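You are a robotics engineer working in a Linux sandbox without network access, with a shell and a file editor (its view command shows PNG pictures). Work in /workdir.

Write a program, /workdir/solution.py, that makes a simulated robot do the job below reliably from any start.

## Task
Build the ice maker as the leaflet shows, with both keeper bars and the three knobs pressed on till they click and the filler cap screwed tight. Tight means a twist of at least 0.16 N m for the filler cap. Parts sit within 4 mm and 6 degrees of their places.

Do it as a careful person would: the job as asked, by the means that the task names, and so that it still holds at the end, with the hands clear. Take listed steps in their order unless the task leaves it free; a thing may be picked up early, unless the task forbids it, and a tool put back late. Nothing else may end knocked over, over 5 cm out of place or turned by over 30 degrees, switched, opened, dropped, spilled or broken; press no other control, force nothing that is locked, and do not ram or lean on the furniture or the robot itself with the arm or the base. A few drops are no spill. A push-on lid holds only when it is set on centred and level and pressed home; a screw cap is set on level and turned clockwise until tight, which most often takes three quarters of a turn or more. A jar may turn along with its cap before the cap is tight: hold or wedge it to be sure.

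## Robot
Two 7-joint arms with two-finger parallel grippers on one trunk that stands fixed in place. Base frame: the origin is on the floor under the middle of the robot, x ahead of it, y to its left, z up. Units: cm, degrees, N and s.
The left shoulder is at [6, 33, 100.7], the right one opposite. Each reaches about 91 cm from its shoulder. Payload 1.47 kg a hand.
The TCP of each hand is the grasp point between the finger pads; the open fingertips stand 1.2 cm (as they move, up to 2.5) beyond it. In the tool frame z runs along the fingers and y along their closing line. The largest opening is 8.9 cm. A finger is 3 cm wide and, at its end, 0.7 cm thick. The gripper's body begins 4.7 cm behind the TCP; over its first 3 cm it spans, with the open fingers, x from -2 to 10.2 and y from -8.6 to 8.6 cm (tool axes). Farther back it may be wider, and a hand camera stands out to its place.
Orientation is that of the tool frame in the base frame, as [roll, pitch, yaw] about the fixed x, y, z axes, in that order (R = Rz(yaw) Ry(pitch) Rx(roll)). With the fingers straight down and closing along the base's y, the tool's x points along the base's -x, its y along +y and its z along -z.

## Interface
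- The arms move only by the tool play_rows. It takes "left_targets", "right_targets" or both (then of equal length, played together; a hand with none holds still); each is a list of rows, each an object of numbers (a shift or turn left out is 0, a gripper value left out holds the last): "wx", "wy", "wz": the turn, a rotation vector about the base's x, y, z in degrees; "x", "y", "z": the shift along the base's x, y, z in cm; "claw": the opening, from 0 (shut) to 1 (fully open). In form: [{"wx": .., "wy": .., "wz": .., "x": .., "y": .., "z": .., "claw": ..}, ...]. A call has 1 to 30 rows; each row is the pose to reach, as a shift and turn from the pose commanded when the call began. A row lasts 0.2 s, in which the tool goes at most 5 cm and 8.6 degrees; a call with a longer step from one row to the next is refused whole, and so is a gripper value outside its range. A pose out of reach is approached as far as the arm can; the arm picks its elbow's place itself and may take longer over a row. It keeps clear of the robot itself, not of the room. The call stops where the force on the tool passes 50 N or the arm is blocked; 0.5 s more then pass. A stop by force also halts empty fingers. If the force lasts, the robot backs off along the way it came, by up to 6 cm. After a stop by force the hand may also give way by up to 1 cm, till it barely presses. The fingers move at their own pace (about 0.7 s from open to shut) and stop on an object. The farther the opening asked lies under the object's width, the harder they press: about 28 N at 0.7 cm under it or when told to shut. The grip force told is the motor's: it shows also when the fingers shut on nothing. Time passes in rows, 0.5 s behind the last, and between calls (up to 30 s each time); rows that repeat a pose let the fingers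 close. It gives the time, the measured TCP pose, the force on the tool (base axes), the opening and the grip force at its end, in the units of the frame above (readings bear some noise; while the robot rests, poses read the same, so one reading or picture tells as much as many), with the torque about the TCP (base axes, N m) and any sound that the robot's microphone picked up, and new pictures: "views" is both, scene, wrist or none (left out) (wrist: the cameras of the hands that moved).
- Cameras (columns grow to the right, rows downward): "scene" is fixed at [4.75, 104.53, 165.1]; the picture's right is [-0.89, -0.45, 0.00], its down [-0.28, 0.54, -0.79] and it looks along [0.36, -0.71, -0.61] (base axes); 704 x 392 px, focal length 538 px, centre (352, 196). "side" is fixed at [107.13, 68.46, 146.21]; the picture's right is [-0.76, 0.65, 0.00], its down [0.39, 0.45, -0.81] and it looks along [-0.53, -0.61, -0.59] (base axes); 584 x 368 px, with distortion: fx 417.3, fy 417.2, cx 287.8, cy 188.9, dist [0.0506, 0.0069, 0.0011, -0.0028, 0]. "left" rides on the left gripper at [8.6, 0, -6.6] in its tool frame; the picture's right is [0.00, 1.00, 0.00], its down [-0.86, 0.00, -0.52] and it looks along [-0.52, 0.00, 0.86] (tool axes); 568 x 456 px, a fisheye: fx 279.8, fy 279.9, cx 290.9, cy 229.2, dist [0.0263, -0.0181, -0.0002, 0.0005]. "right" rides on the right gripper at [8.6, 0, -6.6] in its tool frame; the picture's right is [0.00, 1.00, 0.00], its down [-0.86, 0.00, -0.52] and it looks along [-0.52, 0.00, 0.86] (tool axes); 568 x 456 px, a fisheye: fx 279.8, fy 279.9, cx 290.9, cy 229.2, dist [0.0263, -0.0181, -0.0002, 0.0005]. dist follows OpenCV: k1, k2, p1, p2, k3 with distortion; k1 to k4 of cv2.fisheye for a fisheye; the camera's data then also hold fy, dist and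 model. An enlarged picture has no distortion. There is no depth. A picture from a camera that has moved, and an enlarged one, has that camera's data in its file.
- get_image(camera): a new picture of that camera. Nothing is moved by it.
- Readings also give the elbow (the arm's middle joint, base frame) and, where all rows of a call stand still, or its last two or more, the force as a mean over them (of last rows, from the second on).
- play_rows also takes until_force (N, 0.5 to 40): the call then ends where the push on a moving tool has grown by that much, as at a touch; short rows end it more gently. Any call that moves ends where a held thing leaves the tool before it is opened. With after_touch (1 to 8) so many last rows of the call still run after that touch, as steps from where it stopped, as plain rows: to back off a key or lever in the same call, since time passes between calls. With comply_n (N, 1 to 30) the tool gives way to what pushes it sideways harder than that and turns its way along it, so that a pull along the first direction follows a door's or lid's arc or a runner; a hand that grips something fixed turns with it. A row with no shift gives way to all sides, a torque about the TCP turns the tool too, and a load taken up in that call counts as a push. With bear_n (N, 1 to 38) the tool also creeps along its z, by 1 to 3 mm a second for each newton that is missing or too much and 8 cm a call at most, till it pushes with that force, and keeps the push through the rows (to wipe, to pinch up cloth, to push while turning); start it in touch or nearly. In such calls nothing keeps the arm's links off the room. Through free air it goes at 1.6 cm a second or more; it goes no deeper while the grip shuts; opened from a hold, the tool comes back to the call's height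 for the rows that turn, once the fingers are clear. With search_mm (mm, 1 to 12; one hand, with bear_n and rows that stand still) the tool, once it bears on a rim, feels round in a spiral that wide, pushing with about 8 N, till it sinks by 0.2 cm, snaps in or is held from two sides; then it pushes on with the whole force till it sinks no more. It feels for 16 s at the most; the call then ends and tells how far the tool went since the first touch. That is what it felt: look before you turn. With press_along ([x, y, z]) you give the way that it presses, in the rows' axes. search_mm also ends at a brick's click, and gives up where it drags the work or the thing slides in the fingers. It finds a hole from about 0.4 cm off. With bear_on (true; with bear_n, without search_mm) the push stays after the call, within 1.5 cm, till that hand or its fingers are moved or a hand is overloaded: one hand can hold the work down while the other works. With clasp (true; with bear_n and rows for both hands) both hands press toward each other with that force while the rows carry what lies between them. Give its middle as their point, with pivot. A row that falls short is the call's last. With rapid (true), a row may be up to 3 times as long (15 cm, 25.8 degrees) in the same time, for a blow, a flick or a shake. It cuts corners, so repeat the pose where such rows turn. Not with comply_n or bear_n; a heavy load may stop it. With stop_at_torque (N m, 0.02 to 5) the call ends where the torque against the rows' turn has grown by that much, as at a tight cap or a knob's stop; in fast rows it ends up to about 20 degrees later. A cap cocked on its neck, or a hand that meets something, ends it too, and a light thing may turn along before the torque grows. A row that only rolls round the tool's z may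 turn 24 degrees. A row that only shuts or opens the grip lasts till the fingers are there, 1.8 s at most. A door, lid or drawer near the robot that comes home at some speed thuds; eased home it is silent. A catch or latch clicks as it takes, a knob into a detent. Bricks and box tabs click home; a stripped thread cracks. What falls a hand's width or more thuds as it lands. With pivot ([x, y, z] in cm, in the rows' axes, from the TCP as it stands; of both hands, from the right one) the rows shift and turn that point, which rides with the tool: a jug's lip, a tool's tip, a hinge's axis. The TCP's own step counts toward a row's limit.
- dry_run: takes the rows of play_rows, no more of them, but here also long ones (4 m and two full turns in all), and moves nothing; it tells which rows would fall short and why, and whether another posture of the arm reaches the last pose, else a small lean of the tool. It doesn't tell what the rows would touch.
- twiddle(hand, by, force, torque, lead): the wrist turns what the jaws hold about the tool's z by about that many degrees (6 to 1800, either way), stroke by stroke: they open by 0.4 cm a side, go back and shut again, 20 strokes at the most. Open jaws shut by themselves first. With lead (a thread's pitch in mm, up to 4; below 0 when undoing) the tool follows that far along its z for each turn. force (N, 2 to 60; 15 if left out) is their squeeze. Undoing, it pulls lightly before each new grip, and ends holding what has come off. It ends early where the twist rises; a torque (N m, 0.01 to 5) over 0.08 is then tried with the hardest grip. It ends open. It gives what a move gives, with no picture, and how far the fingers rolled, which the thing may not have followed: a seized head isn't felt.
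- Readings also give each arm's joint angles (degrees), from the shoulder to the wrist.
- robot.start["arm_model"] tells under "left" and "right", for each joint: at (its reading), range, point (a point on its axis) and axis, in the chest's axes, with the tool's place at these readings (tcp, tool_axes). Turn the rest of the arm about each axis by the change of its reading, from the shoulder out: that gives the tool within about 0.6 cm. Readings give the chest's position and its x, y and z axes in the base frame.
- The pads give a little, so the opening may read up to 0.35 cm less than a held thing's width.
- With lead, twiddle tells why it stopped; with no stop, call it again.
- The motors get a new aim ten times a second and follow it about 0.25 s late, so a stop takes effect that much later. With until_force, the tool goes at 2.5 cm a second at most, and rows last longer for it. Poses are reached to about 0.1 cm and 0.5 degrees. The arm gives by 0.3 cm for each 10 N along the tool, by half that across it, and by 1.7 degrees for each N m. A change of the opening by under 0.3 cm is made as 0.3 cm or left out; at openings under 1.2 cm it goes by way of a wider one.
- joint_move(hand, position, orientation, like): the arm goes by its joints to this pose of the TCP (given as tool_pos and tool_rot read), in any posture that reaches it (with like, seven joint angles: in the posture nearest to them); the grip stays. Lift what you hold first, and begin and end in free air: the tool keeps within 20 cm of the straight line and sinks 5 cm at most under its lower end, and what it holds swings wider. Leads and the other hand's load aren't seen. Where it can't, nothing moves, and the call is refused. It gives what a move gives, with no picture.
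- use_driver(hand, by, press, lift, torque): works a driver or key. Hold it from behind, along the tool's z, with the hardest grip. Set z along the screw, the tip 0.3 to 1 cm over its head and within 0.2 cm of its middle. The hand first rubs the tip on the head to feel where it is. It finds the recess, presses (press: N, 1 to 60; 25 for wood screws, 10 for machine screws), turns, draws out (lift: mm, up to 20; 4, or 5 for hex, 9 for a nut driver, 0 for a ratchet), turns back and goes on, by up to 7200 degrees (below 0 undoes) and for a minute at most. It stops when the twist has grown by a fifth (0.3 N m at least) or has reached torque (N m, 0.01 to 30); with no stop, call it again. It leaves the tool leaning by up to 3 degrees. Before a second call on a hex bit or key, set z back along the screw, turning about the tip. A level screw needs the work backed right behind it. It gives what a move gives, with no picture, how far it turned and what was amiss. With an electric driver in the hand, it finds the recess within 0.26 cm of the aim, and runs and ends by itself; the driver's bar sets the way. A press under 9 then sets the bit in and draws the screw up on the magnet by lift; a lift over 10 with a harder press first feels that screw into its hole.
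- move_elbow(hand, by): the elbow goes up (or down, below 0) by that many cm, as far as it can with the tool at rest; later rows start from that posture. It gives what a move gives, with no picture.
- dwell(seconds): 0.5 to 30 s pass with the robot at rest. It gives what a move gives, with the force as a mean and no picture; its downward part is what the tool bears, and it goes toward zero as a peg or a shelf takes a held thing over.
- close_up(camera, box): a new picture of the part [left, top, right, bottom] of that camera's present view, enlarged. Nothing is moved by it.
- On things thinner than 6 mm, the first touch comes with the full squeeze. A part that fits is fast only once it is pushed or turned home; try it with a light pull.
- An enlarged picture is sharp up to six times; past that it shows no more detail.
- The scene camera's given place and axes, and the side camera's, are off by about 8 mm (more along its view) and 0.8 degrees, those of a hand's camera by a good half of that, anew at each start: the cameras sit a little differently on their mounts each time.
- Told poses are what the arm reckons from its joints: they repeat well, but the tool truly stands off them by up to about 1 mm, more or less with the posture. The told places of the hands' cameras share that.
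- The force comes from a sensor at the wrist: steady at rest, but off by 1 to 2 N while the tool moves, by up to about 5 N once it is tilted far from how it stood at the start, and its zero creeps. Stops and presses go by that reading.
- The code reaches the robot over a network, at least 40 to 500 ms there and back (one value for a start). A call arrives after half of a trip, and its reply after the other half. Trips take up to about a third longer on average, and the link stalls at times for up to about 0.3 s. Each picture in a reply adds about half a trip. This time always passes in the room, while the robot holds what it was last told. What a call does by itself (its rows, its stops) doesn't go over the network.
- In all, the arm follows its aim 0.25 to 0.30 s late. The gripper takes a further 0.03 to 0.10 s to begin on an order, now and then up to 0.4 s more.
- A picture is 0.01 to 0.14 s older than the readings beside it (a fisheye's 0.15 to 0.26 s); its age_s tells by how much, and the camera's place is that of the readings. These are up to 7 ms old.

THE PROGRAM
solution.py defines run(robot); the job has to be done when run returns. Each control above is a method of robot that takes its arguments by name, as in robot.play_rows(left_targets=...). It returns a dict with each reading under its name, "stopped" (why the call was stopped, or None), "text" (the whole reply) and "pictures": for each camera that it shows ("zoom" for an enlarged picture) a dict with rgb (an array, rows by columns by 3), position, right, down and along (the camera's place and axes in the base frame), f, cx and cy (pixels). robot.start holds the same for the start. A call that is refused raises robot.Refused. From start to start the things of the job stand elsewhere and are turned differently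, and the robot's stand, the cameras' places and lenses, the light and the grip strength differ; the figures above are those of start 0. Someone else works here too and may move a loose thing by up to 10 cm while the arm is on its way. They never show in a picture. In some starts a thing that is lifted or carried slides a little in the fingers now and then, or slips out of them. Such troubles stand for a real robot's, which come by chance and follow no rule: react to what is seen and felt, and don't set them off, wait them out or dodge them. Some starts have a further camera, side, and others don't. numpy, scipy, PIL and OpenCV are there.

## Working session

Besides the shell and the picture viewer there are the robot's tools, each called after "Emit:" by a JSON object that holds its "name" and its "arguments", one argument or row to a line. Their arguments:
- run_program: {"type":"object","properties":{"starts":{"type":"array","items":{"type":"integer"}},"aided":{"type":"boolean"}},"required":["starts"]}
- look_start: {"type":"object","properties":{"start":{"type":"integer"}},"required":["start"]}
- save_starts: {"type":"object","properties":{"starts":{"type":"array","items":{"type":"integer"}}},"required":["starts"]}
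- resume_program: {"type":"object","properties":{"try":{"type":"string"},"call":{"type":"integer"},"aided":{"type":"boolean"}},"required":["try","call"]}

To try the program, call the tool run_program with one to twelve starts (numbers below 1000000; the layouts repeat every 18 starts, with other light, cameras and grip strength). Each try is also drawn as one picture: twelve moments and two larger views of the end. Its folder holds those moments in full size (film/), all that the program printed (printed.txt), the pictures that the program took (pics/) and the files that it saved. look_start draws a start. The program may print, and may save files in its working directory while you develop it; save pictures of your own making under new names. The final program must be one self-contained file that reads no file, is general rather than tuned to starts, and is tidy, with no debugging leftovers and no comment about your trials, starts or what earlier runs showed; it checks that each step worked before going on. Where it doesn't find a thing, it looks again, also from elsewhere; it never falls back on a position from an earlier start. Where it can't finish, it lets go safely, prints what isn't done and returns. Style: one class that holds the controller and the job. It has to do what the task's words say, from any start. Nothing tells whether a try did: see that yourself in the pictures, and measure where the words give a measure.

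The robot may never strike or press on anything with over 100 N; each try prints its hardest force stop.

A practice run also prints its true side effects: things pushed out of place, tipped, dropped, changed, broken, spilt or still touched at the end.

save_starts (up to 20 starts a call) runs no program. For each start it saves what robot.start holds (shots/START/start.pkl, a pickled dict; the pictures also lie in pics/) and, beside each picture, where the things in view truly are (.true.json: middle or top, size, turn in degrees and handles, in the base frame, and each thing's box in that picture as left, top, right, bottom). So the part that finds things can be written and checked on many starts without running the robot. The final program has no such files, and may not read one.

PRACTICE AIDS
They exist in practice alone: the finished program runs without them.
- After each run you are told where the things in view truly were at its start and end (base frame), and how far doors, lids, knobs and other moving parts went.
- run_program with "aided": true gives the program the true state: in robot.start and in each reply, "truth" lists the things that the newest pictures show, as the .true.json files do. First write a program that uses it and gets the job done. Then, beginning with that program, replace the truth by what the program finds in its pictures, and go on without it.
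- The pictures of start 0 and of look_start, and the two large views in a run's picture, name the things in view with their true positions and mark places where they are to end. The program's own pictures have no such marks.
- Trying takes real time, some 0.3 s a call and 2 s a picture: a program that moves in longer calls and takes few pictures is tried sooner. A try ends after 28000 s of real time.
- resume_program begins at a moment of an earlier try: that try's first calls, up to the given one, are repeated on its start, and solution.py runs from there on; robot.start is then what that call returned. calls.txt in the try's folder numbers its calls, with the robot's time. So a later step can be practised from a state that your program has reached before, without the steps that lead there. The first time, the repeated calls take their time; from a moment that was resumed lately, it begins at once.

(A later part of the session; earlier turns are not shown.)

View /workdir/v/x.png

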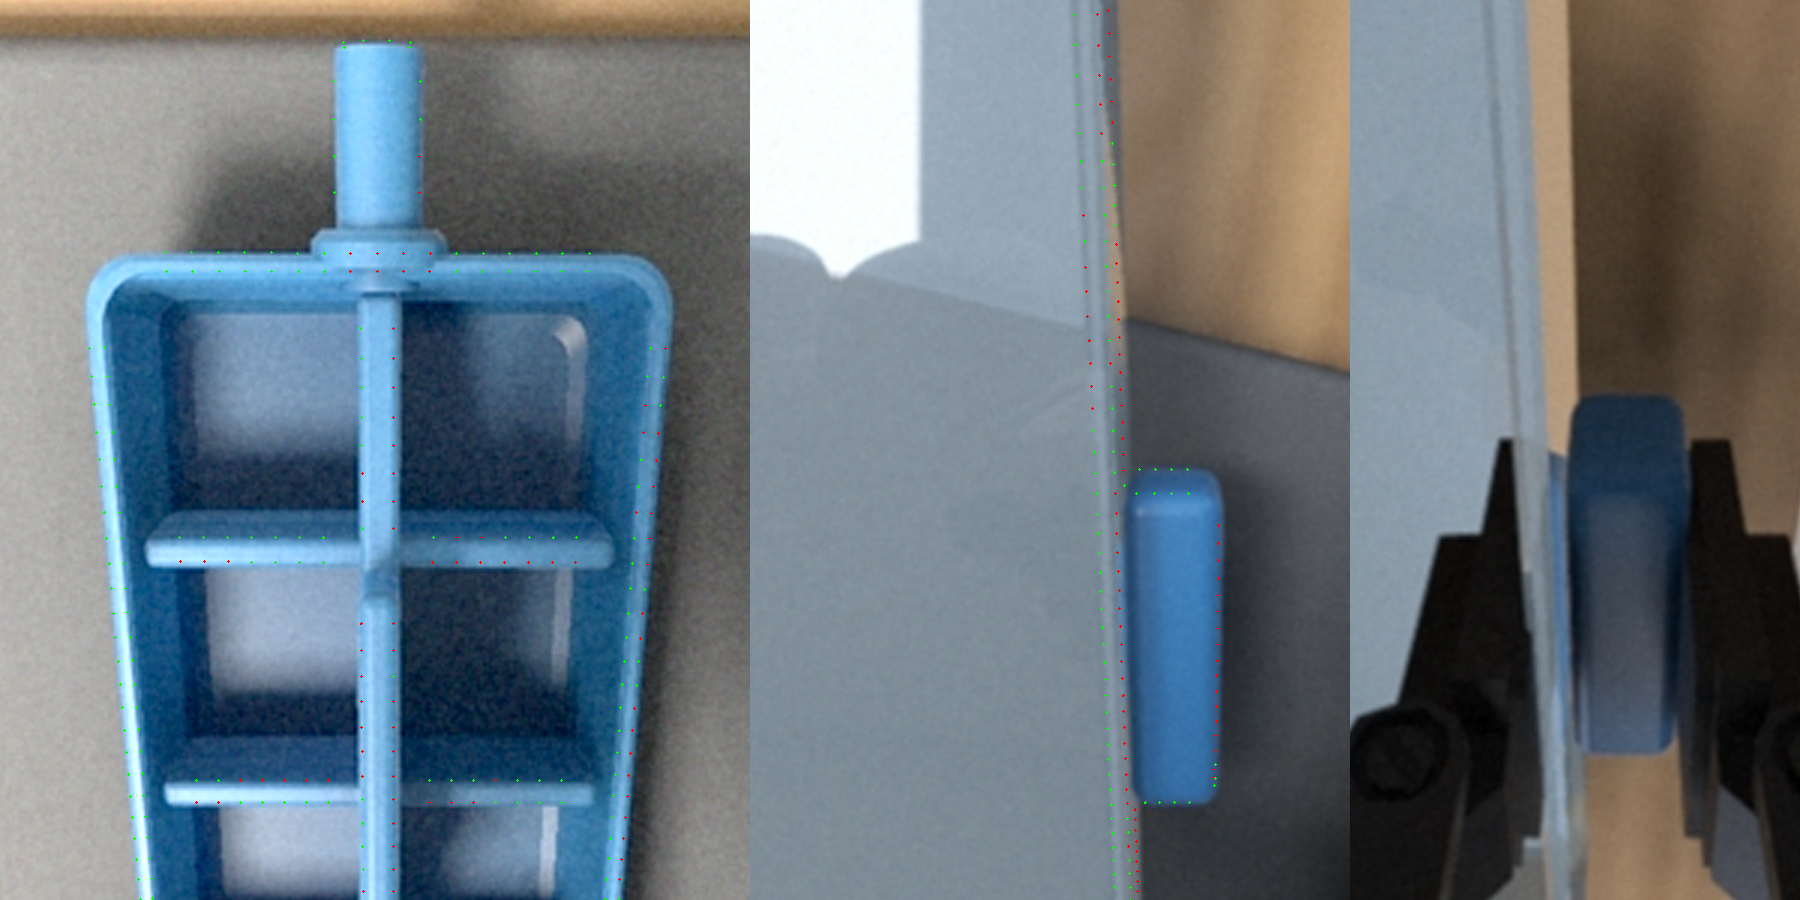

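```bash
cd /workdir && ls && cat mk.sh && wc -l p1_geometry.py p2_vision.py p3_job.py dbg.py dev.py && cat p1_geometry.py
```

```text
clean.py
dbg.py
dev.py
fit1.pkl
geo.py
kin.py
mk.sh
old
p1_geometry.py
p2_vision.py
p3_job.py
pics
runs
sheet.py
shots
show_truth.py
solution.py
start0
t1.py
tl.py
v
#!/bin/bash
cd /workdir
cat p1_geometry.py p2_vision.py p3_job.py > clean.py
if [ "$1" = final ]; then cp clean.py solution.py; else cat clean.py dbg.py > solution.py; fi
python -c "import solution" && wc -l clean.py
  306 p1_geometry.py
  308 p2_vision.py
  842 p3_job.py
   91 dbg.py
   32 dev.py
 1579 total
"""Builds the ice maker: drawer, trays, keeper bars, knobs, cover, strainer and filler cap.

Every part has an edge model, which is searched for and fitted in the pictures of the hand
cameras. Poses are 4x4 matrices; units are cm, degrees and N.
"""
from types import SimpleNamespace as Record

import cv2
import numpy as np
from scipy.optimize import least_squares
from scipy.spatial.transform import Rotation

# ---------------------------------------------------------------------------- geometry

X, Y, Z = np.eye(3)
inv = np.linalg.inv
norm = np.linalg.norm


def vec(*values):
    return np.array(values, float)


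def unit(v):
    return v / np.maximum(norm(v, axis=-1, keepdims=True), 1e-9)


def pose(place=(0, 0, 0), turn=(0, 0, 0)):
    """The pose (or stack of poses) with this place and rotation vector."""
    place, turn = np.broadcast_arrays(np.array(place, float), np.array(turn, float))
    m = np.zeros(place.shape[:-1] + (4, 4))
    m[..., :3, :3] = Rotation.from_rotvec(turn.copy(), degrees=True).as_matrix()
    m[..., :3, 3] = place
    m[..., 3, 3] = 1
    return m


def turn_of(m):
    return Rotation.from_matrix(m[:3, :3]).as_rotvec(degrees=True)


def yaw_of(m):
    return np.degrees(np.arctan2(m[1, 0], m[0, 0]))


def angle_between(u, v):
    return np.degrees(np.arccos(np.clip(unit(u) @ unit(v), -1, 1)))


def carried(m, points):
    return np.asarray(points, float) @ m[:3, :3].T + m[:3, 3]


def shifted(m, shift):
    return pose(shift) @ m


def raised_to(m, height):
    return shifted(m, Z * max(0, height - m[2, 3]))


def levelled(m, height=None):
    return pose((*m[:2, 3], m[2, 3] if height is None else height), Z * yaw_of(m))


def spun(m, yaw):
    """The pose turned about the upright through its own place."""
    return pose(m[:3, 3], Z * yaw) @ shifted(m, -m[:3, 3])


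def gap(a, b):
    """Distance and angle between two poses."""
    return norm(a[:3, 3] - b[:3, 3]), norm(turn_of(b @ inv(a)))


def between(a, b, share):
    m = pose(turn=turn_of(b @ inv(a)) * share) @ a
    m[:3, 3] = a[:3, 3] + (b[:3, 3] - a[:3, 3]) * share
    return m


def downward(place, heading, lean=0):
    """A tool pose, fingers down, with the camera looking toward `heading`.

    A positive lean tips the fingers toward the side that the camera rides on.
    """
    return pose(place, Z * heading) @ pose(turn=Y * (180 + lean))


def swivel(joints):
    """How far (radians) the elbow is swung from upright round the line from shoulder to wrist."""
    along = unit(joints[4] - joints[0])
    up, elbow = unit(Z - along * along[2]), joints[3] - joints[0]
    return np.arctan2(elbow @ np.cross(up, along), elbow @ up)


# ---------------------------------------------------------------------------- part models
# An edge point is a row (place, tangent, bulge). With a bulge it stands for the outline of a
# rod of that radius round the place. A solid is a convex set of rows (normal, offset).

def line(a, b, bulge=0.0, pitch=0.25):
    a, b = vec(*a), vec(*b)
    n = max(1, int(norm(b - a) / pitch + 0.4))
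    places = a + (b - a) * ((np.arange(n) + 0.5) / n)[:, None]
    return np.c_[places, np.tile(unit(b - a), (n, 1)), np.full(n, bulge)]


def rod(a, b, radius, pitch=0.25):
    return np.r_[line(a, b, radius, pitch), line(a, b, -radius, pitch)]


def ring(centre, radius, axis=Z, n=32):
    u = unit(np.cross(axis, X if abs(axis[0]) < 0.5 else Y))
    v = np.cross(axis, u)
    a = (np.arange(n)[:, None] + 0.5) * 2 * np.pi / n
    return np.c_[vec(*centre) + radius * (np.cos(a) * u + np.sin(a) * v),
                 np.cos(a) * v - np.sin(a) * u, np.zeros(n)]


def rim(hx, hy, z, corner, radius=0.0):
    """The four sides of a level rectangle, short of its corners."""
    sides = [((corner - hx, s * hy, z), (hx - corner, s * hy, z)) for s in (-1, 1)]
    sides += [((s * hx, corner - hy, z), (s * hx, hy - corner, z)) for s in (-1, 1)]
    return np.concatenate([rod(a, b, radius) if radius else line(a, b) for a, b in sides])


def box(x0, x1, y0, y1, z0, z1):
    corners = vec((x0, y0, z0), (x1, y1, z1))
    return np.c_[np.r_[np.eye(3), -np.eye(3)], np.r_[corners.max(0), -corners.min(0)]]


def drum(a, b, radius):
    a, b = vec(*a), vec(*b)
    axis = unit(b - a)
    normals = ring((0, 0, 0), 1, axis, 16)[:, :3]
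    return np.r_[np.c_[normals, normals @ a + 0.98 * radius],
                 [np.r_[axis, axis @ b], np.r_[-axis, -axis @ a]]]


def model(edges, solids, colour, marks, key=(), halo=0.0):
    """`marks` are points that show the colour, and `halo` is a distance from the middle at which
    it does not show. `key` edges tell which way round a part lies."""
    rows = np.concatenate([*edges, *key])
    is_key = np.arange(len(rows)) >= sum(len(e) for e in edges)
    return Record(edges=rows, key=is_key, solids=solids, colour=colour, halo=halo,
                  marks=np.concatenate(marks)[:, :3])


def frame_model():
    """Origin under the middle; the drawer opening faces -y."""
    edges, marks = [], []
    solids = [box(-10.6, 10.6, -6.2, 7, 0, 0.5), box(-10.6, 10.6, 6.6, 7, 0, 7.9)]
    for s in (-1, 1):
        solids += [box(s * 10.2, s * 10.6, -7, 7, 0, 12),
                   box(-10.6, 10.6, s * 5.6, s * 7, 5.4, 7.9)]
        edges += [line((s * x, -6.8, z), (s * x, 6.8, z))
                  for x, z in ((10.6, 12), (10.2, 12), (10.6, 0))]
        edges += [line((-10.2, s * 5.6, 5.4), (10.2, s * 5.6, 5.4)),
                  line((-10.6, s * 7, 0), (10.6, s * 7, 0))]
        marks += [line((-9, s * 6.3, 7), (9, s * 6.3, 7), pitch=2)]
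        for t in (-1, 1):
            edges += [line((s * 10.6, t * 7, 0.2), (s * 10.6, t * 7, 11.7)),
                      line((s * 10.2, t * 7, 9.5), (s * 10.2, t * 7, 11.7)),
                      rod((t * 3.3, s * 6.3, 9.3), (t * 3.3, s * 6.3, 9.85), 0.3, 0.15)]
            for a, b in ((0.68, 5.92), (7.28, 10.2)):
                solids.append(box(t * a, t * b, s * 5.6, s * 7, 7.9, 9.2))
                edges += [line((t * (a + 0.1), s * y, 9.2), (t * (b - 0.1), s * y, 9.2))
                          for y in (5.6, 7)]
            for x in (-6.6, 0, 6.6):
                edges.append(line((x + t * 0.68, s * 5.7, 9.2), (x + t * 0.68, s * 6.9, 9.2)))
                edges += [line((x + t * 0.43, s * y, 8.1), (x + t * 0.43, s * y, 8.9))
                          for y in (5.6, 7)]
    edges.append(line((-10.2, -7, 5.4), (10.2, -7, 5.4)))
    return model(edges, solids, "plain", marks)


def drawer_model():
    """Origin under the middle of the bin; the handle is at -y."""
    handle = [rod((s * 2.36, -7.86, 1.7), (s * 2.36, -7.86, 2.8), 0.1) for s in (-1, 1)]
    for z in (1.5, 3.0):
        handle.append(rod((-2.15, -7.86, z), (2.15, -7.86, z), 0.1))
        handle += [rod((s * 2.36, -7.66, z), (s * 2.36, -6.7, z), 0.1) for s in (-1, 1)]
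    solids = [box(-2.46, 2.46, -7.86, -6.6, 1.5, 3), box(-2.36, 2.36, -7.96, -6.6, 1.5, 3),
              box(-2.36, 2.36, -7.86, -6.6, 1.4, 3.1)]
    return model([rim(9.88, 6.48, 4.26, 0.7, 0.12), rim(9.93, 6.5, 0, 0.7)], solids, "blue",
                 [line((-2, -7.4, 2.6), (2, -7.4, 2.6), pitch=0.5)], handle)


def tray_model():
    """Origin under the middle of the cups; the long shaft points to -y."""
    edges = [rim(2.725, 5.225, 2.1, 0.6, 0.075), rim(2.4, 4.8, 0.1, 0.6, 0.1),
             rod((0, -7, 1.75), (0, -5.65, 1.75), 0.4), rod((0, 5.65, 1.75), (0, 6.8, 1.75), 0.4),
             ring((0, 6.93, 1.75), 0.37, Y, 10), rod((0, -2.3, 3.34), (0, 2.3, 3.34), 0.16)]
    for s in (-1, 1):
        edges += [rod((0, s * 2.34, 2.35), (0, s * 2.34, 3.2), 0.16),
                  rod((0, s * 2.7, 2), (0, s * 4.8, 2), 0.16)]
        edges += [rod((s * 0.45, y, 1.94), (s * 2.2, y, 1.94), 0.12) for y in (-2.61, 0, 2.61)]
    key = [rod((0, -9, 1.75), (0, -7.3, 1.75), 0.4), ring((0, -9.15, 1.75), 0.37, Y, 10)]
    solids = [box(-2.5, 2.5, -4.9, 4.9, 0.1, 1), box(-2.63, 2.63, -5.13, 5.13, 1, 1.76),
              box(-0.14, 0.14, -2.4, 2.4, 0, 3.36), box(-0.14, 0.14, -5.3, 5.3, 0, 2.04),
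              drum((0, -9.15, 1.75), (0, -5.3, 1.75), 0.4),
              drum((0, 5.3, 1.75), (0, 6.93, 1.75), 0.4)]
    marks = [line((x, -4, 1.5), (x, 4, 1.5), pitch=2) for x in (-1.5, 1.5)]
    marks.append(line((0, -9, 1.75), (0, -7.2, 1.75), pitch=0.4))
    return model(edges, solids, "blue", marks, key)


def bar_model():
    """Origin under the middle; the bar runs along x and its holes along z."""
    edges = [rim(10, 0.7, z, 0.1) for z in (0, 1.2)]
    edges += [line((x, y, 0.1), (x, y, 1.1)) for x in (-10, 10) for y in (-0.7, 0.7)]
    return model(edges, [box(-10, 10, -0.7, 0.7, 0, 1.2)], "plain",
                 [line((-9.6, 0, 0.8), (9.6, 0, 0.8), pitch=2.2)],
                 [ring((x, 0, 1.2), 0.33, Z, 12) for x in (-3.3, 3.3)])


def knob_model():
    """Origin in the middle; the bore opens toward +y."""
    edges = [rod((0, -0.8, 0), (0, 0.9, 0), 1.38, 0.12), ring((0, -0.9, 0), 1.38, Y),
             ring((0, -1.1, 0), 1.18, Y), ring((0, 1.1, 0), 1.36, Y)]
    solids = [drum((0, -0.9, 0), (0, 1.1, 0), 1.37), drum((0, -1.1, 0), (0, 1.1, 0), 1.17)]
    return model(edges, solids, "blue", [ring((0, y, 0), 0.7, Y, 4) for y in (-0.5, 0.5)],
                 [ring((0, 1.1, 0), 0.61, Y, 16)], halo=2.2)


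def cover_model():
    """Origin in the middle of the skirt's lower edge."""
    edges = [rim(10.7, 7.1, 1.76, 0.6, 0.3), rim(11, 7.4, 0, 0.7),
             rod((0, 0, 2.3), (0, 0, 3.7), 2.09), ring((0, 0, 3.95), 2.09)]
    solids = [box(-11, 11, -7.4, 7.4, 0, 1.76), box(-10.7, 10.7, -7.1, 7.1, 0, 2.06),
              drum((0, 0, 2), (0, 0, 3.95), 2.09)]
    return model(edges, solids, "plain", [ring((0, 0, 2), 5.5, Z, 10)],
                 [ring((0, 0, 3.95), 1.66)])


def strainer_model():
    """Origin under the basket; the stem points up."""
    edges = [ring((0, 0, 1.75), 1.96), ring((0, 0, 1.56), 1.96), ring((0, 0, 1.75), 1.35),
             ring((0, 0, 0), 1.4), rod((0, 0, 0.2), (0, 0, 1.4), 1.4, 0.2)]
    key = [rod((0, 0, 1.8), (0, 0, 2.8), 0.5, 0.15), ring((0, 0, 3), 0.45, Z, 14)]
    solids = [drum((0, 0, 1.56), (0, 0, 1.75), 1.96), drum((0, 0, 0), (0, 0, 1.75), 1.4),
              drum((0, 0, 1.75), (0, 0, 3), 0.5)]
    return model(edges, solids, "green", [ring((0, 0, 1.7), 1.65, Z, 10)], key)


def cap_model():
    """Origin in the middle of the open end."""
    edges = [rod((0, 0, 0.3), (0, 0, 2.6), 2.5, 0.15), ring((0, 0, 0), 2.49, Z, 48),
             ring((0, 0, 2.85), 2.5, Z, 48), ring((0, 0, 3.07), 2.27, Z, 48)]
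    solids = [drum((0, 0, 0), (0, 0, 2.85), 2.5), drum((0, 0, 0), (0, 0, 3.07), 2.27)]
    return model(edges, solids, "blue", [ring((0, 0, 2.5), 1.8, Z, 10)], halo=3.6)


def joined(members):
    """One model from (model, pose) pairs; the first gives the colour."""
    edges, solids = [], []
    for member, m in members:
        e = member.edges
        edges.append(np.c_[carried(m, e[:, :3]), e[:, 3:6] @ m[:3, :3].T, e[:, 6]])
        for solid in member.solids:
            normals = solid[:, :3] @ m[:3, :3].T
            solids.append(np.c_[normals, solid[:, 3] + normals @ m[:3, 3]])
    first, m = members[0]
    return model(edges, solids, first.colour, [carried(m, first.marks)])


# ---------------------------------------------------------------------------- the hand

FULL_OPENING = 8.9
CAMERA_MOUNT = pose((8.6, 0, -6.6), Y * -31.1) @ pose(turn=Z * 90)


def fingertip(opening):
    """How far the fingertips stand beyond the TCP."""
    return 2.5 - 1.3 * (opening / FULL_OPENING) ** 2.5


def hand_solids(opening):
    """What hides things from the hand's own camera, in tool axes."""
    half, tip = opening / 2, fingertip(opening)
    solids = [box(-2, 2.6, -4.5, 4.5, -9, -4.7)]
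    for s in (-1, 1):
        solids += [box(-1.5, 1.5, s * half, s * (half + 1.2), -3, tip),
                   box(-1.8, 1.8, s * half, s * (half + 2.8), -5, tip - 2.8)]
    return solids


def hand_outline(opening, closed):
    """Points round the hand, in tool axes, that have to stay clear while it grips."""
    tip = fingertip(closed)
    return vec(*[(x, s * y, z) for s in (-1, 1)
                 for y, z, xs in ((opening / 2, tip, (-1.5, 0, 1.5)),
                                  (opening / 2 + 0.8, tip, (-1.5, 0, 1.5)),
                                  (opening / 2 + 1.3, tip - 2, (-1.5, 1.5)),
                                  (opening / 2 + 2.6, -2, (-1.8, 1.8)),
                                  (6.6 + opening / 4.5, -4.7, (-2, 0, 2)),
                                  (4.5, -4.7, (-2, 2, 5)), (2.5, -4.7, (6, 8, 10.2)),
                                  (2.5, -7, (11.5,)))
                 for x in xs])


def clearance(points, solids):
    return min((points @ s[:, :3].T - s[:, 3]).max(1).min() for s in solids)
```

```bash
cd /workdir && cat p2_vision.py
```

```text
# ---------------------------------------------------------------------------- vision

BINS = 8  # edge directions told apart; one more map holds a colour


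def make_view(picture, tool, mount, opening):
    image = cv2.GaussianBlur(picture["rgb"].astype(np.float32), (0, 0), 0.7)
    grain = np.median(contrast(image[:, 1:] - image[:, :-1], image[:, 1:]))
    return Record(image=image, f=picture["f"], centre=vec(picture["cx"], picture["cy"]),
                  tool=tool, camera=tool @ mount, opening=opening,
                  faint=max(0.006, 1.2 * grain))


def project(view, points):
    local = (points - view.camera[:3, 3]) @ view.camera[:3, :3]
    return view.centre + view.f * local[..., :2] / np.maximum(local[..., 2:], 1e-3)


def sample(image, pixels):
    pixels = pixels.astype(np.float32)
    return cv2.remap(image, pixels[..., 0], pixels[..., 1], cv2.INTER_LINEAR,
                     borderMode=cv2.BORDER_REPLICATE)


def contrast(change, colour):
    return norm(change, axis=-1) / (norm(colour, axis=-1) + 60)


def blueness(image):
    return (image[..., 2] - image[..., 0]) / (image[..., 2] + image[..., 0] + 10)


def has_colour(image, colour):
    """How well each pixel shows the colour, from 0 to 1."""
    red, green, blue = np.moveaxis(image, -1, 0)
    if colour == "blue":
        level = (blueness(image) - 0.1) / 0.1
    elif colour == "green":
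        level = ((green - np.maximum(red, blue)) / (green + 10) - 0.08) / 0.1
    else:
        level = (0.24 - abs(blueness(image))) / 0.08
    return np.clip(level, 0, 1)


def feature_maps(image, colour):
    """Edge strength by direction of the edge's normal, and the colour, each from 0 to 1."""
    gx, gy = cv2.Sobel(image, -1, 1, 0) / 8, cv2.Sobel(image, -1, 0, 1) / 8
    u = cv2.GaussianBlur((gx * gx - gy * gy).sum(2), (0, 0), 0.7)
    v = cv2.GaussianBlur((2 * gx * gy).sum(2), (0, 0), 0.7)
    size = np.hypot(u, v) + 1e-6
    strength = size / (norm(image, axis=2) + 60) ** 2
    strength = strength / (strength + 0.02 ** 2)
    maps = [strength * np.clip((u * np.cos(a) + v * np.sin(a)) / size, 0, 1) ** 2
            for a in np.arange(BINS) * 2 * np.pi / BINS]
    return np.array(maps + [has_colour(image, colour)], np.float32)


def direction_bin(tangent):
    normal = np.arctan2(tangent[..., 0], -tangent[..., 1])
    return np.round(normal * BINS / np.pi).astype(int) % BINS


def widened(maps, radius):
    """The maps made tolerant of a shift by this many pixels."""
    radius = max(1, round(radius))
    disc = cv2.getStructuringElement(cv2.MORPH_ELLIPSE, (2 * radius + 1,) * 2)
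    edges = [cv2.GaussianBlur(cv2.dilate(m, disc), (0, 0), 0.7 * radius) for m in maps[:BINS]]
    return np.array(edges + [cv2.GaussianBlur(maps[BINS], (0, 0), 0.7 * radius)])


def hidden(points, eye, solids, grow):
    """Which points have one of the solids, grown by that much, between them and the eye."""
    out = np.zeros(len(points), bool)
    for solid in solids:
        room = solid[:, 3] + grow - points @ solid[:, :3].T
        rate = (eye - points) @ solid[:, :3].T
        t = room / np.where(abs(rate) < 1e-9, 1e-9, rate)
        enter = np.where(rate < 0, t, 0).max(1)
        out |= enter < np.where(rate >= 0, t, 1).min(1).clip(None, 1)
    return out


def in_sight(view, points, blockers):
    """Which points are in the picture and not behind the hand or a (solids, pose, grow)."""
    eye = view.camera[:3, 3]
    pixels = project(view, points)
    seen = ((pixels > 4) & (pixels < vec(*view.image.shape[1::-1]) - 5)).all(1)
    for solids, m, grow in [(hand_solids(view.opening), view.tool, 0.25), *blockers]:
        back = inv(m)
        seen[seen] = ~hidden(carried(back, points[seen]), carried(back, eye), solids, grow)
    return seen


def outline(edges, m, eye):
    """Places and tangents of a model's edge points as they show from the eye."""
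    places, tangents, bulge = carried(m, edges[:, :3]), edges[:, 3:6] @ m[:3, :3].T, edges[:, 6:]
    toward = eye - places
    toward -= tangents * (toward * tangents).sum(1, keepdims=True)
    distance = norm(toward, axis=1, keepdims=True) + 1e-9
    toward /= distance
    sine = np.clip(bulge / distance, -0.9, 0.9)
    offset = np.cross(tangents, toward) * np.sqrt(1 - sine ** 2) + toward * sine
    return places + bulge * offset, tangents


def visible_edges(view, shape, m, others):
    eye = view.camera[:3, 3]
    places, tangents = outline(shape.edges, m, eye)
    blockers = [(shape.solids, m, -0.04)] + [(o.solids, at, 0.05) for o, at in others]
    across = abs((unit(places - eye) * tangents).sum(1)) < 0.93
    return np.flatnonzero(across & in_sight(view, places, blockers))


def visible_marks(view, shape, m, others):
    marks = carried(m, shape.marks)
    return marks[in_sight(view, marks, [(o.solids, at, 0.05) for o, at in others])]


def nearest_edges(view, places, tangents, reach):
    """For each model point its normal in the picture, the offset of the edge along that normal
    (pixels, within reach) and that edge's strength."""
    pixels = project(view, places)
    along = unit(project(view, places + 0.01 * tangents) - pixels)
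    normals = along[:, ::-1] * (-1, 1)
    offsets = np.arange(-reach - 1, reach + 1.01, 0.5)
    rays = pixels[:, None] + offsets[None, :, None] * normals[:, None]
    profile = sum(sample(view.image, rays + k * along[:, None]) for k in (-1.5, 0, 1.5)) / 3
    slope = contrast(profile[:, 2:] - profile[:, :-2], profile[:, 1:-1])
    before, here, after = slope[:, :-2], slope[:, 1:-1], slope[:, 2:]
    strength = np.clip(here / view.faint - 1, 0, None)
    strength = strength / (strength + 4) * ((here > before) & (here >= after))
    offsets = offsets[2:-2]
    best = np.arange(len(places)), (strength * np.exp(-1.4 * (offsets / reach) ** 2)).argmax(1)
    a, b, c = before[best], here[best], after[best]
    fine = 0.25 * np.clip((a - c) / np.minimum(a - 2 * b + c, -1e-9), -1, 1)
    return normals, offsets[best[1]] + fine, strength[best]


def pixel_size(view, m):
    """Centimetres to a pixel at a pose's place."""
    return max(6, (m[:3, 3] - view.camera[:3, 3]) @ view.camera[:3, 2]) / view.f


def displaced(guess, axes, offset):
    """The guess (or a stack) shifted along and turned about these axes by six numbers."""
    return axes @ pose(offset[..., :3], offset[..., 3:]) @ inv(axes) @ guess


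def rough_offsets(view, shape, guess, spread, axes, others):
    """A few likely offsets from the guess, by a random search that narrows in rounds."""
    index = visible_edges(view, shape, guess, others)
    if len(index) < 12:
        return []
    random = np.random.default_rng(0)
    places, tangents = outline(shape.edges[random.permutation(index)[:140]], guess,
                               view.camera[:3, 3])
    layer = direction_bin(project(view, places + 0.01 * tangents) - project(view, places))
    marks = visible_marks(view, shape, guess, others)
    weights = np.r_[np.full(len(places), 1 / len(places)),
                    np.full(len(marks), 0.3 / max(1, len(marks)))]
    layer = np.r_[layer, np.full(len(marks), BINS)]
    points = carried(inv(guess), np.r_[places, marks])
    half = cv2.resize(view.image, None, fx=0.5, fy=0.5, interpolation=cv2.INTER_AREA)
    maps = feature_maps(half, shape.colour)
    lever = np.sqrt((norm(places - axes[:3, 3], axis=1) ** 2).mean())
    per_cm = np.repeat([1, np.degrees(1 / lever)], 3)

    def scores(offsets, tolerant):
        poses = displaced(guess, axes, offsets)
        moved = points @ poses[:, :3, :3].transpose(0, 2, 1) + poses[:, None, :3, 3]
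        pixels = np.clip(project(view, moved) / 2 + 0.25, 0, vec(*half.shape[1::-1]) - 1)
        columns, rows = np.moveaxis(pixels.astype(int), -1, 0)
        prior = 0.01 * ((offsets / spread) ** 2).sum(1)
        return tolerant[layer, rows, columns] @ weights - prior

    offsets = random.normal(size=(3000, 6)) * spread
    offsets[0] = 0
    for tolerance in (0.2, 0.12, 0.06):
        tolerant = widened(maps, tolerance / pixel_size(view, guess) / 2)
        for _ in range(2):
            best = offsets[np.argsort(-scores(offsets, tolerant))[:40]]
            step = np.minimum(0.5 * spread, tolerance * per_cm)
            children = np.repeat(best, 20, axis=0) + random.normal(size=(800, 6)) * step
            offsets = np.r_[best, children]
    kept = []
    for offset in best:
        if all(norm((offset - other) / per_cm) > 0.25 for other in kept):
            kept.append(offset)
    return kept[:3]


def polish(view, shape, guess, spread, axes, others, offset):
    """Least-squares fit of the model's edges to the picture's, and how well they then agree."""
    eye = view.camera[:3, 3]
    size = pixel_size(view, guess)
    slack = max(1.1, 0.04 / size)
    for step, reach in enumerate(np.array([5, 4, 3, 2.5, 2, 2, 2]) * slack):
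        m = displaced(guess, axes, offset)
        if step % 3 == 0:
            index = visible_edges(view, shape, m, others)
            if len(index) < 12:
                return None
        places, tangents = outline(shape.edges[index], m, eye)
        normals, miss, strength = nearest_edges(view, places, tangents, round(reach))
        pixels = project(view, places)
        pull = np.stack([((project(view, places + 1e-4 * e) - pixels) * normals).sum(1) / 1e-4
                         for e in np.eye(3)], 1)
        twist = np.radians(np.cross(places - carried(axes, offset[:3]), pull))
        jacobian = np.c_[pull @ axes[:3, :3], twist @ axes[:3, :3]]
        weight = strength / (1 + (miss / (0.3 * reach)) ** 2)
        weight *= min(1, 40 / (weight.sum() + 1e-9)) / (0.5 * slack) ** 2
        certainty = jacobian.T @ (jacobian * weight[:, None])
        offset = offset + np.linalg.solve(certainty + np.diag(spread ** -2),
                                          jacobian.T @ (weight * miss) - offset / spread ** 2)
    m = displaced(guess, axes, offset)
    agrees = (abs(miss) < slack) & (strength > 0.08)
    key = shape.key[index]
    marks = visible_marks(view, shape, m, others)
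    tint = has_colour(sample(view.image, project(view, marks)[None]), shape.colour).mean() \
        if len(marks) else 1.0
    if shape.halo:
        middle = carried(m, shape.marks.mean(0))
        halo = project(view, ring(middle, shape.halo, unit(eye - middle), 12)[:, :3])
        tint -= has_colour(sample(view.image, halo[None]), shape.colour).mean()
    return Record(pose=m, agreement=agrees.mean(), count=len(index), tint=tint,
                  key=agrees[key].mean() if key.sum() > 5 else None, certainty=certainty,
                  score=agrees.sum() / (len(index) + 10) + 0.3 * tint
                  - 0.005 * ((offset / spread) ** 2).sum())


def best_of(fits):
    return max(filter(None, fits), key=lambda found: found.score, default=None)


def fit(view, shape, guess, spread, others=(), axes=None):
    """The best fit of a model near a guess, or None if too little of it is in sight.

    `spread` tells how far off the guess may be: three shifts along and three turns about `axes`
    (the base's axes at the guess's place unless given). `others` are (model, pose) in the way.
    """
    axes = pose(guess[:3, 3]) if axes is None else axes
    spread = vec(*spread)
    return best_of(polish(view, shape, guess, spread, axes, others, offset)
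                   for offset in rough_offsets(view, shape, guess, spread, axes, others))


def table_grid(centre, radius, height, cell):
    """Points of a level square grid: rows run along y and columns along x."""
    steps = np.arange(-radius, radius, cell)
    x, y = np.meshgrid(centre[0] + steps, centre[1] + steps)
    return np.dstack([x, y, np.full_like(x, height)])


def scan(view, shape, rest, centre, radius, yaws, count):
    """The likeliest poses of a part that lies as `rest` does, at any place and of these yaws.

    The picture is laid out flat at each height at which the model has level edges, and the
    model's points are summed there for all places at once.
    """
    cell, margin = 0.25, 56
    places, tangents = outline(shape.edges, rest, rest[:3, 3] + Z * 60)
    back = inv(rest)
    usable = ~hidden(carried(back, places), carried(back, rest[:3, 3] + Z * 60), shape.solids,
                     -0.04) & (abs(tangents[:, 2]) < 0.7)
    index = np.random.default_rng(0).permutation(np.flatnonzero(usable))[:110]
    marks = carried(rest, shape.marks)
    points = np.r_[places[index], marks] - rest[:3, 3] * (1, 1, 0)
    weights = np.r_[np.full(len(index), 1 / len(index)), np.full(len(marks), 0.4 / len(marks))]
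    if shape.halo:
        points = np.r_[points, ring(points[len(index):].mean(0), shape.halo, Z, 12)[:, :3]]
        weights = np.r_[weights, np.full(12, -0.05)]
    heights = np.round(points[:, 2])
    maps = {}
    for height in np.unique(heights):
        grid = table_grid(centre, radius, points[heights == height, 2].mean(), cell / 2)
        pixels = project(view, grid)
        inside = ((pixels > 0) & (pixels < view.image.shape[1::-1])).all(2)
        layers = widened(feature_maps(sample(view.image, pixels), shape.colour), 1) * inside
        maps[height] = np.pad(layers[:, ::2, ::2], ((0, 0), (margin,) * 2, (margin,) * 2))
    grid = grid[::2, ::2]
    n = len(grid)
    best, best_yaw = np.zeros((n, n), np.float32), np.zeros((n, n))
    for yaw in yaws:
        spin = pose(turn=Z * yaw)
        cells = np.round(carried(spin, points)[:, :2] / cell).astype(int) + margin
        layers = np.r_[direction_bin(carried(spin, tangents[index])),
                       np.full(len(points) - len(index), BINS)]
        total = np.zeros((n, n), np.float32)
        for (column, row), height, layer, weight in zip(cells, heights, layers, weights):
            cv2.scaleAdd(maps[height][layer, row:row + n, column:column + n], weight, total, total)
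        best_yaw[total > best] = yaw
        best = np.maximum(best, total)
    peaks = np.argwhere((best == cv2.dilate(best, np.ones((13, 13)))) & (best > 0.5))
    peaks = sorted(map(tuple, peaks), key=lambda peak: -best[peak])[:count]
    level = shifted(rest, rest[:3, 3] * (-1, -1, 0))
    return [pose(grid[peak] * (1, 1, 0), Z * best_yaw[peak]) @ level for peak in peaks]


def distinct(things):
    """The records by falling score, without those that lie on a better one."""
    kept = []
    for thing in sorted(things, key=lambda t: -t.score):
        apart = 2.5 if thing.part is not TRAY else 4.5
        if all(norm((thing.pose - other.pose)[:2, 3]) > apart for other in kept):
            kept.append(thing)
    return kept
```

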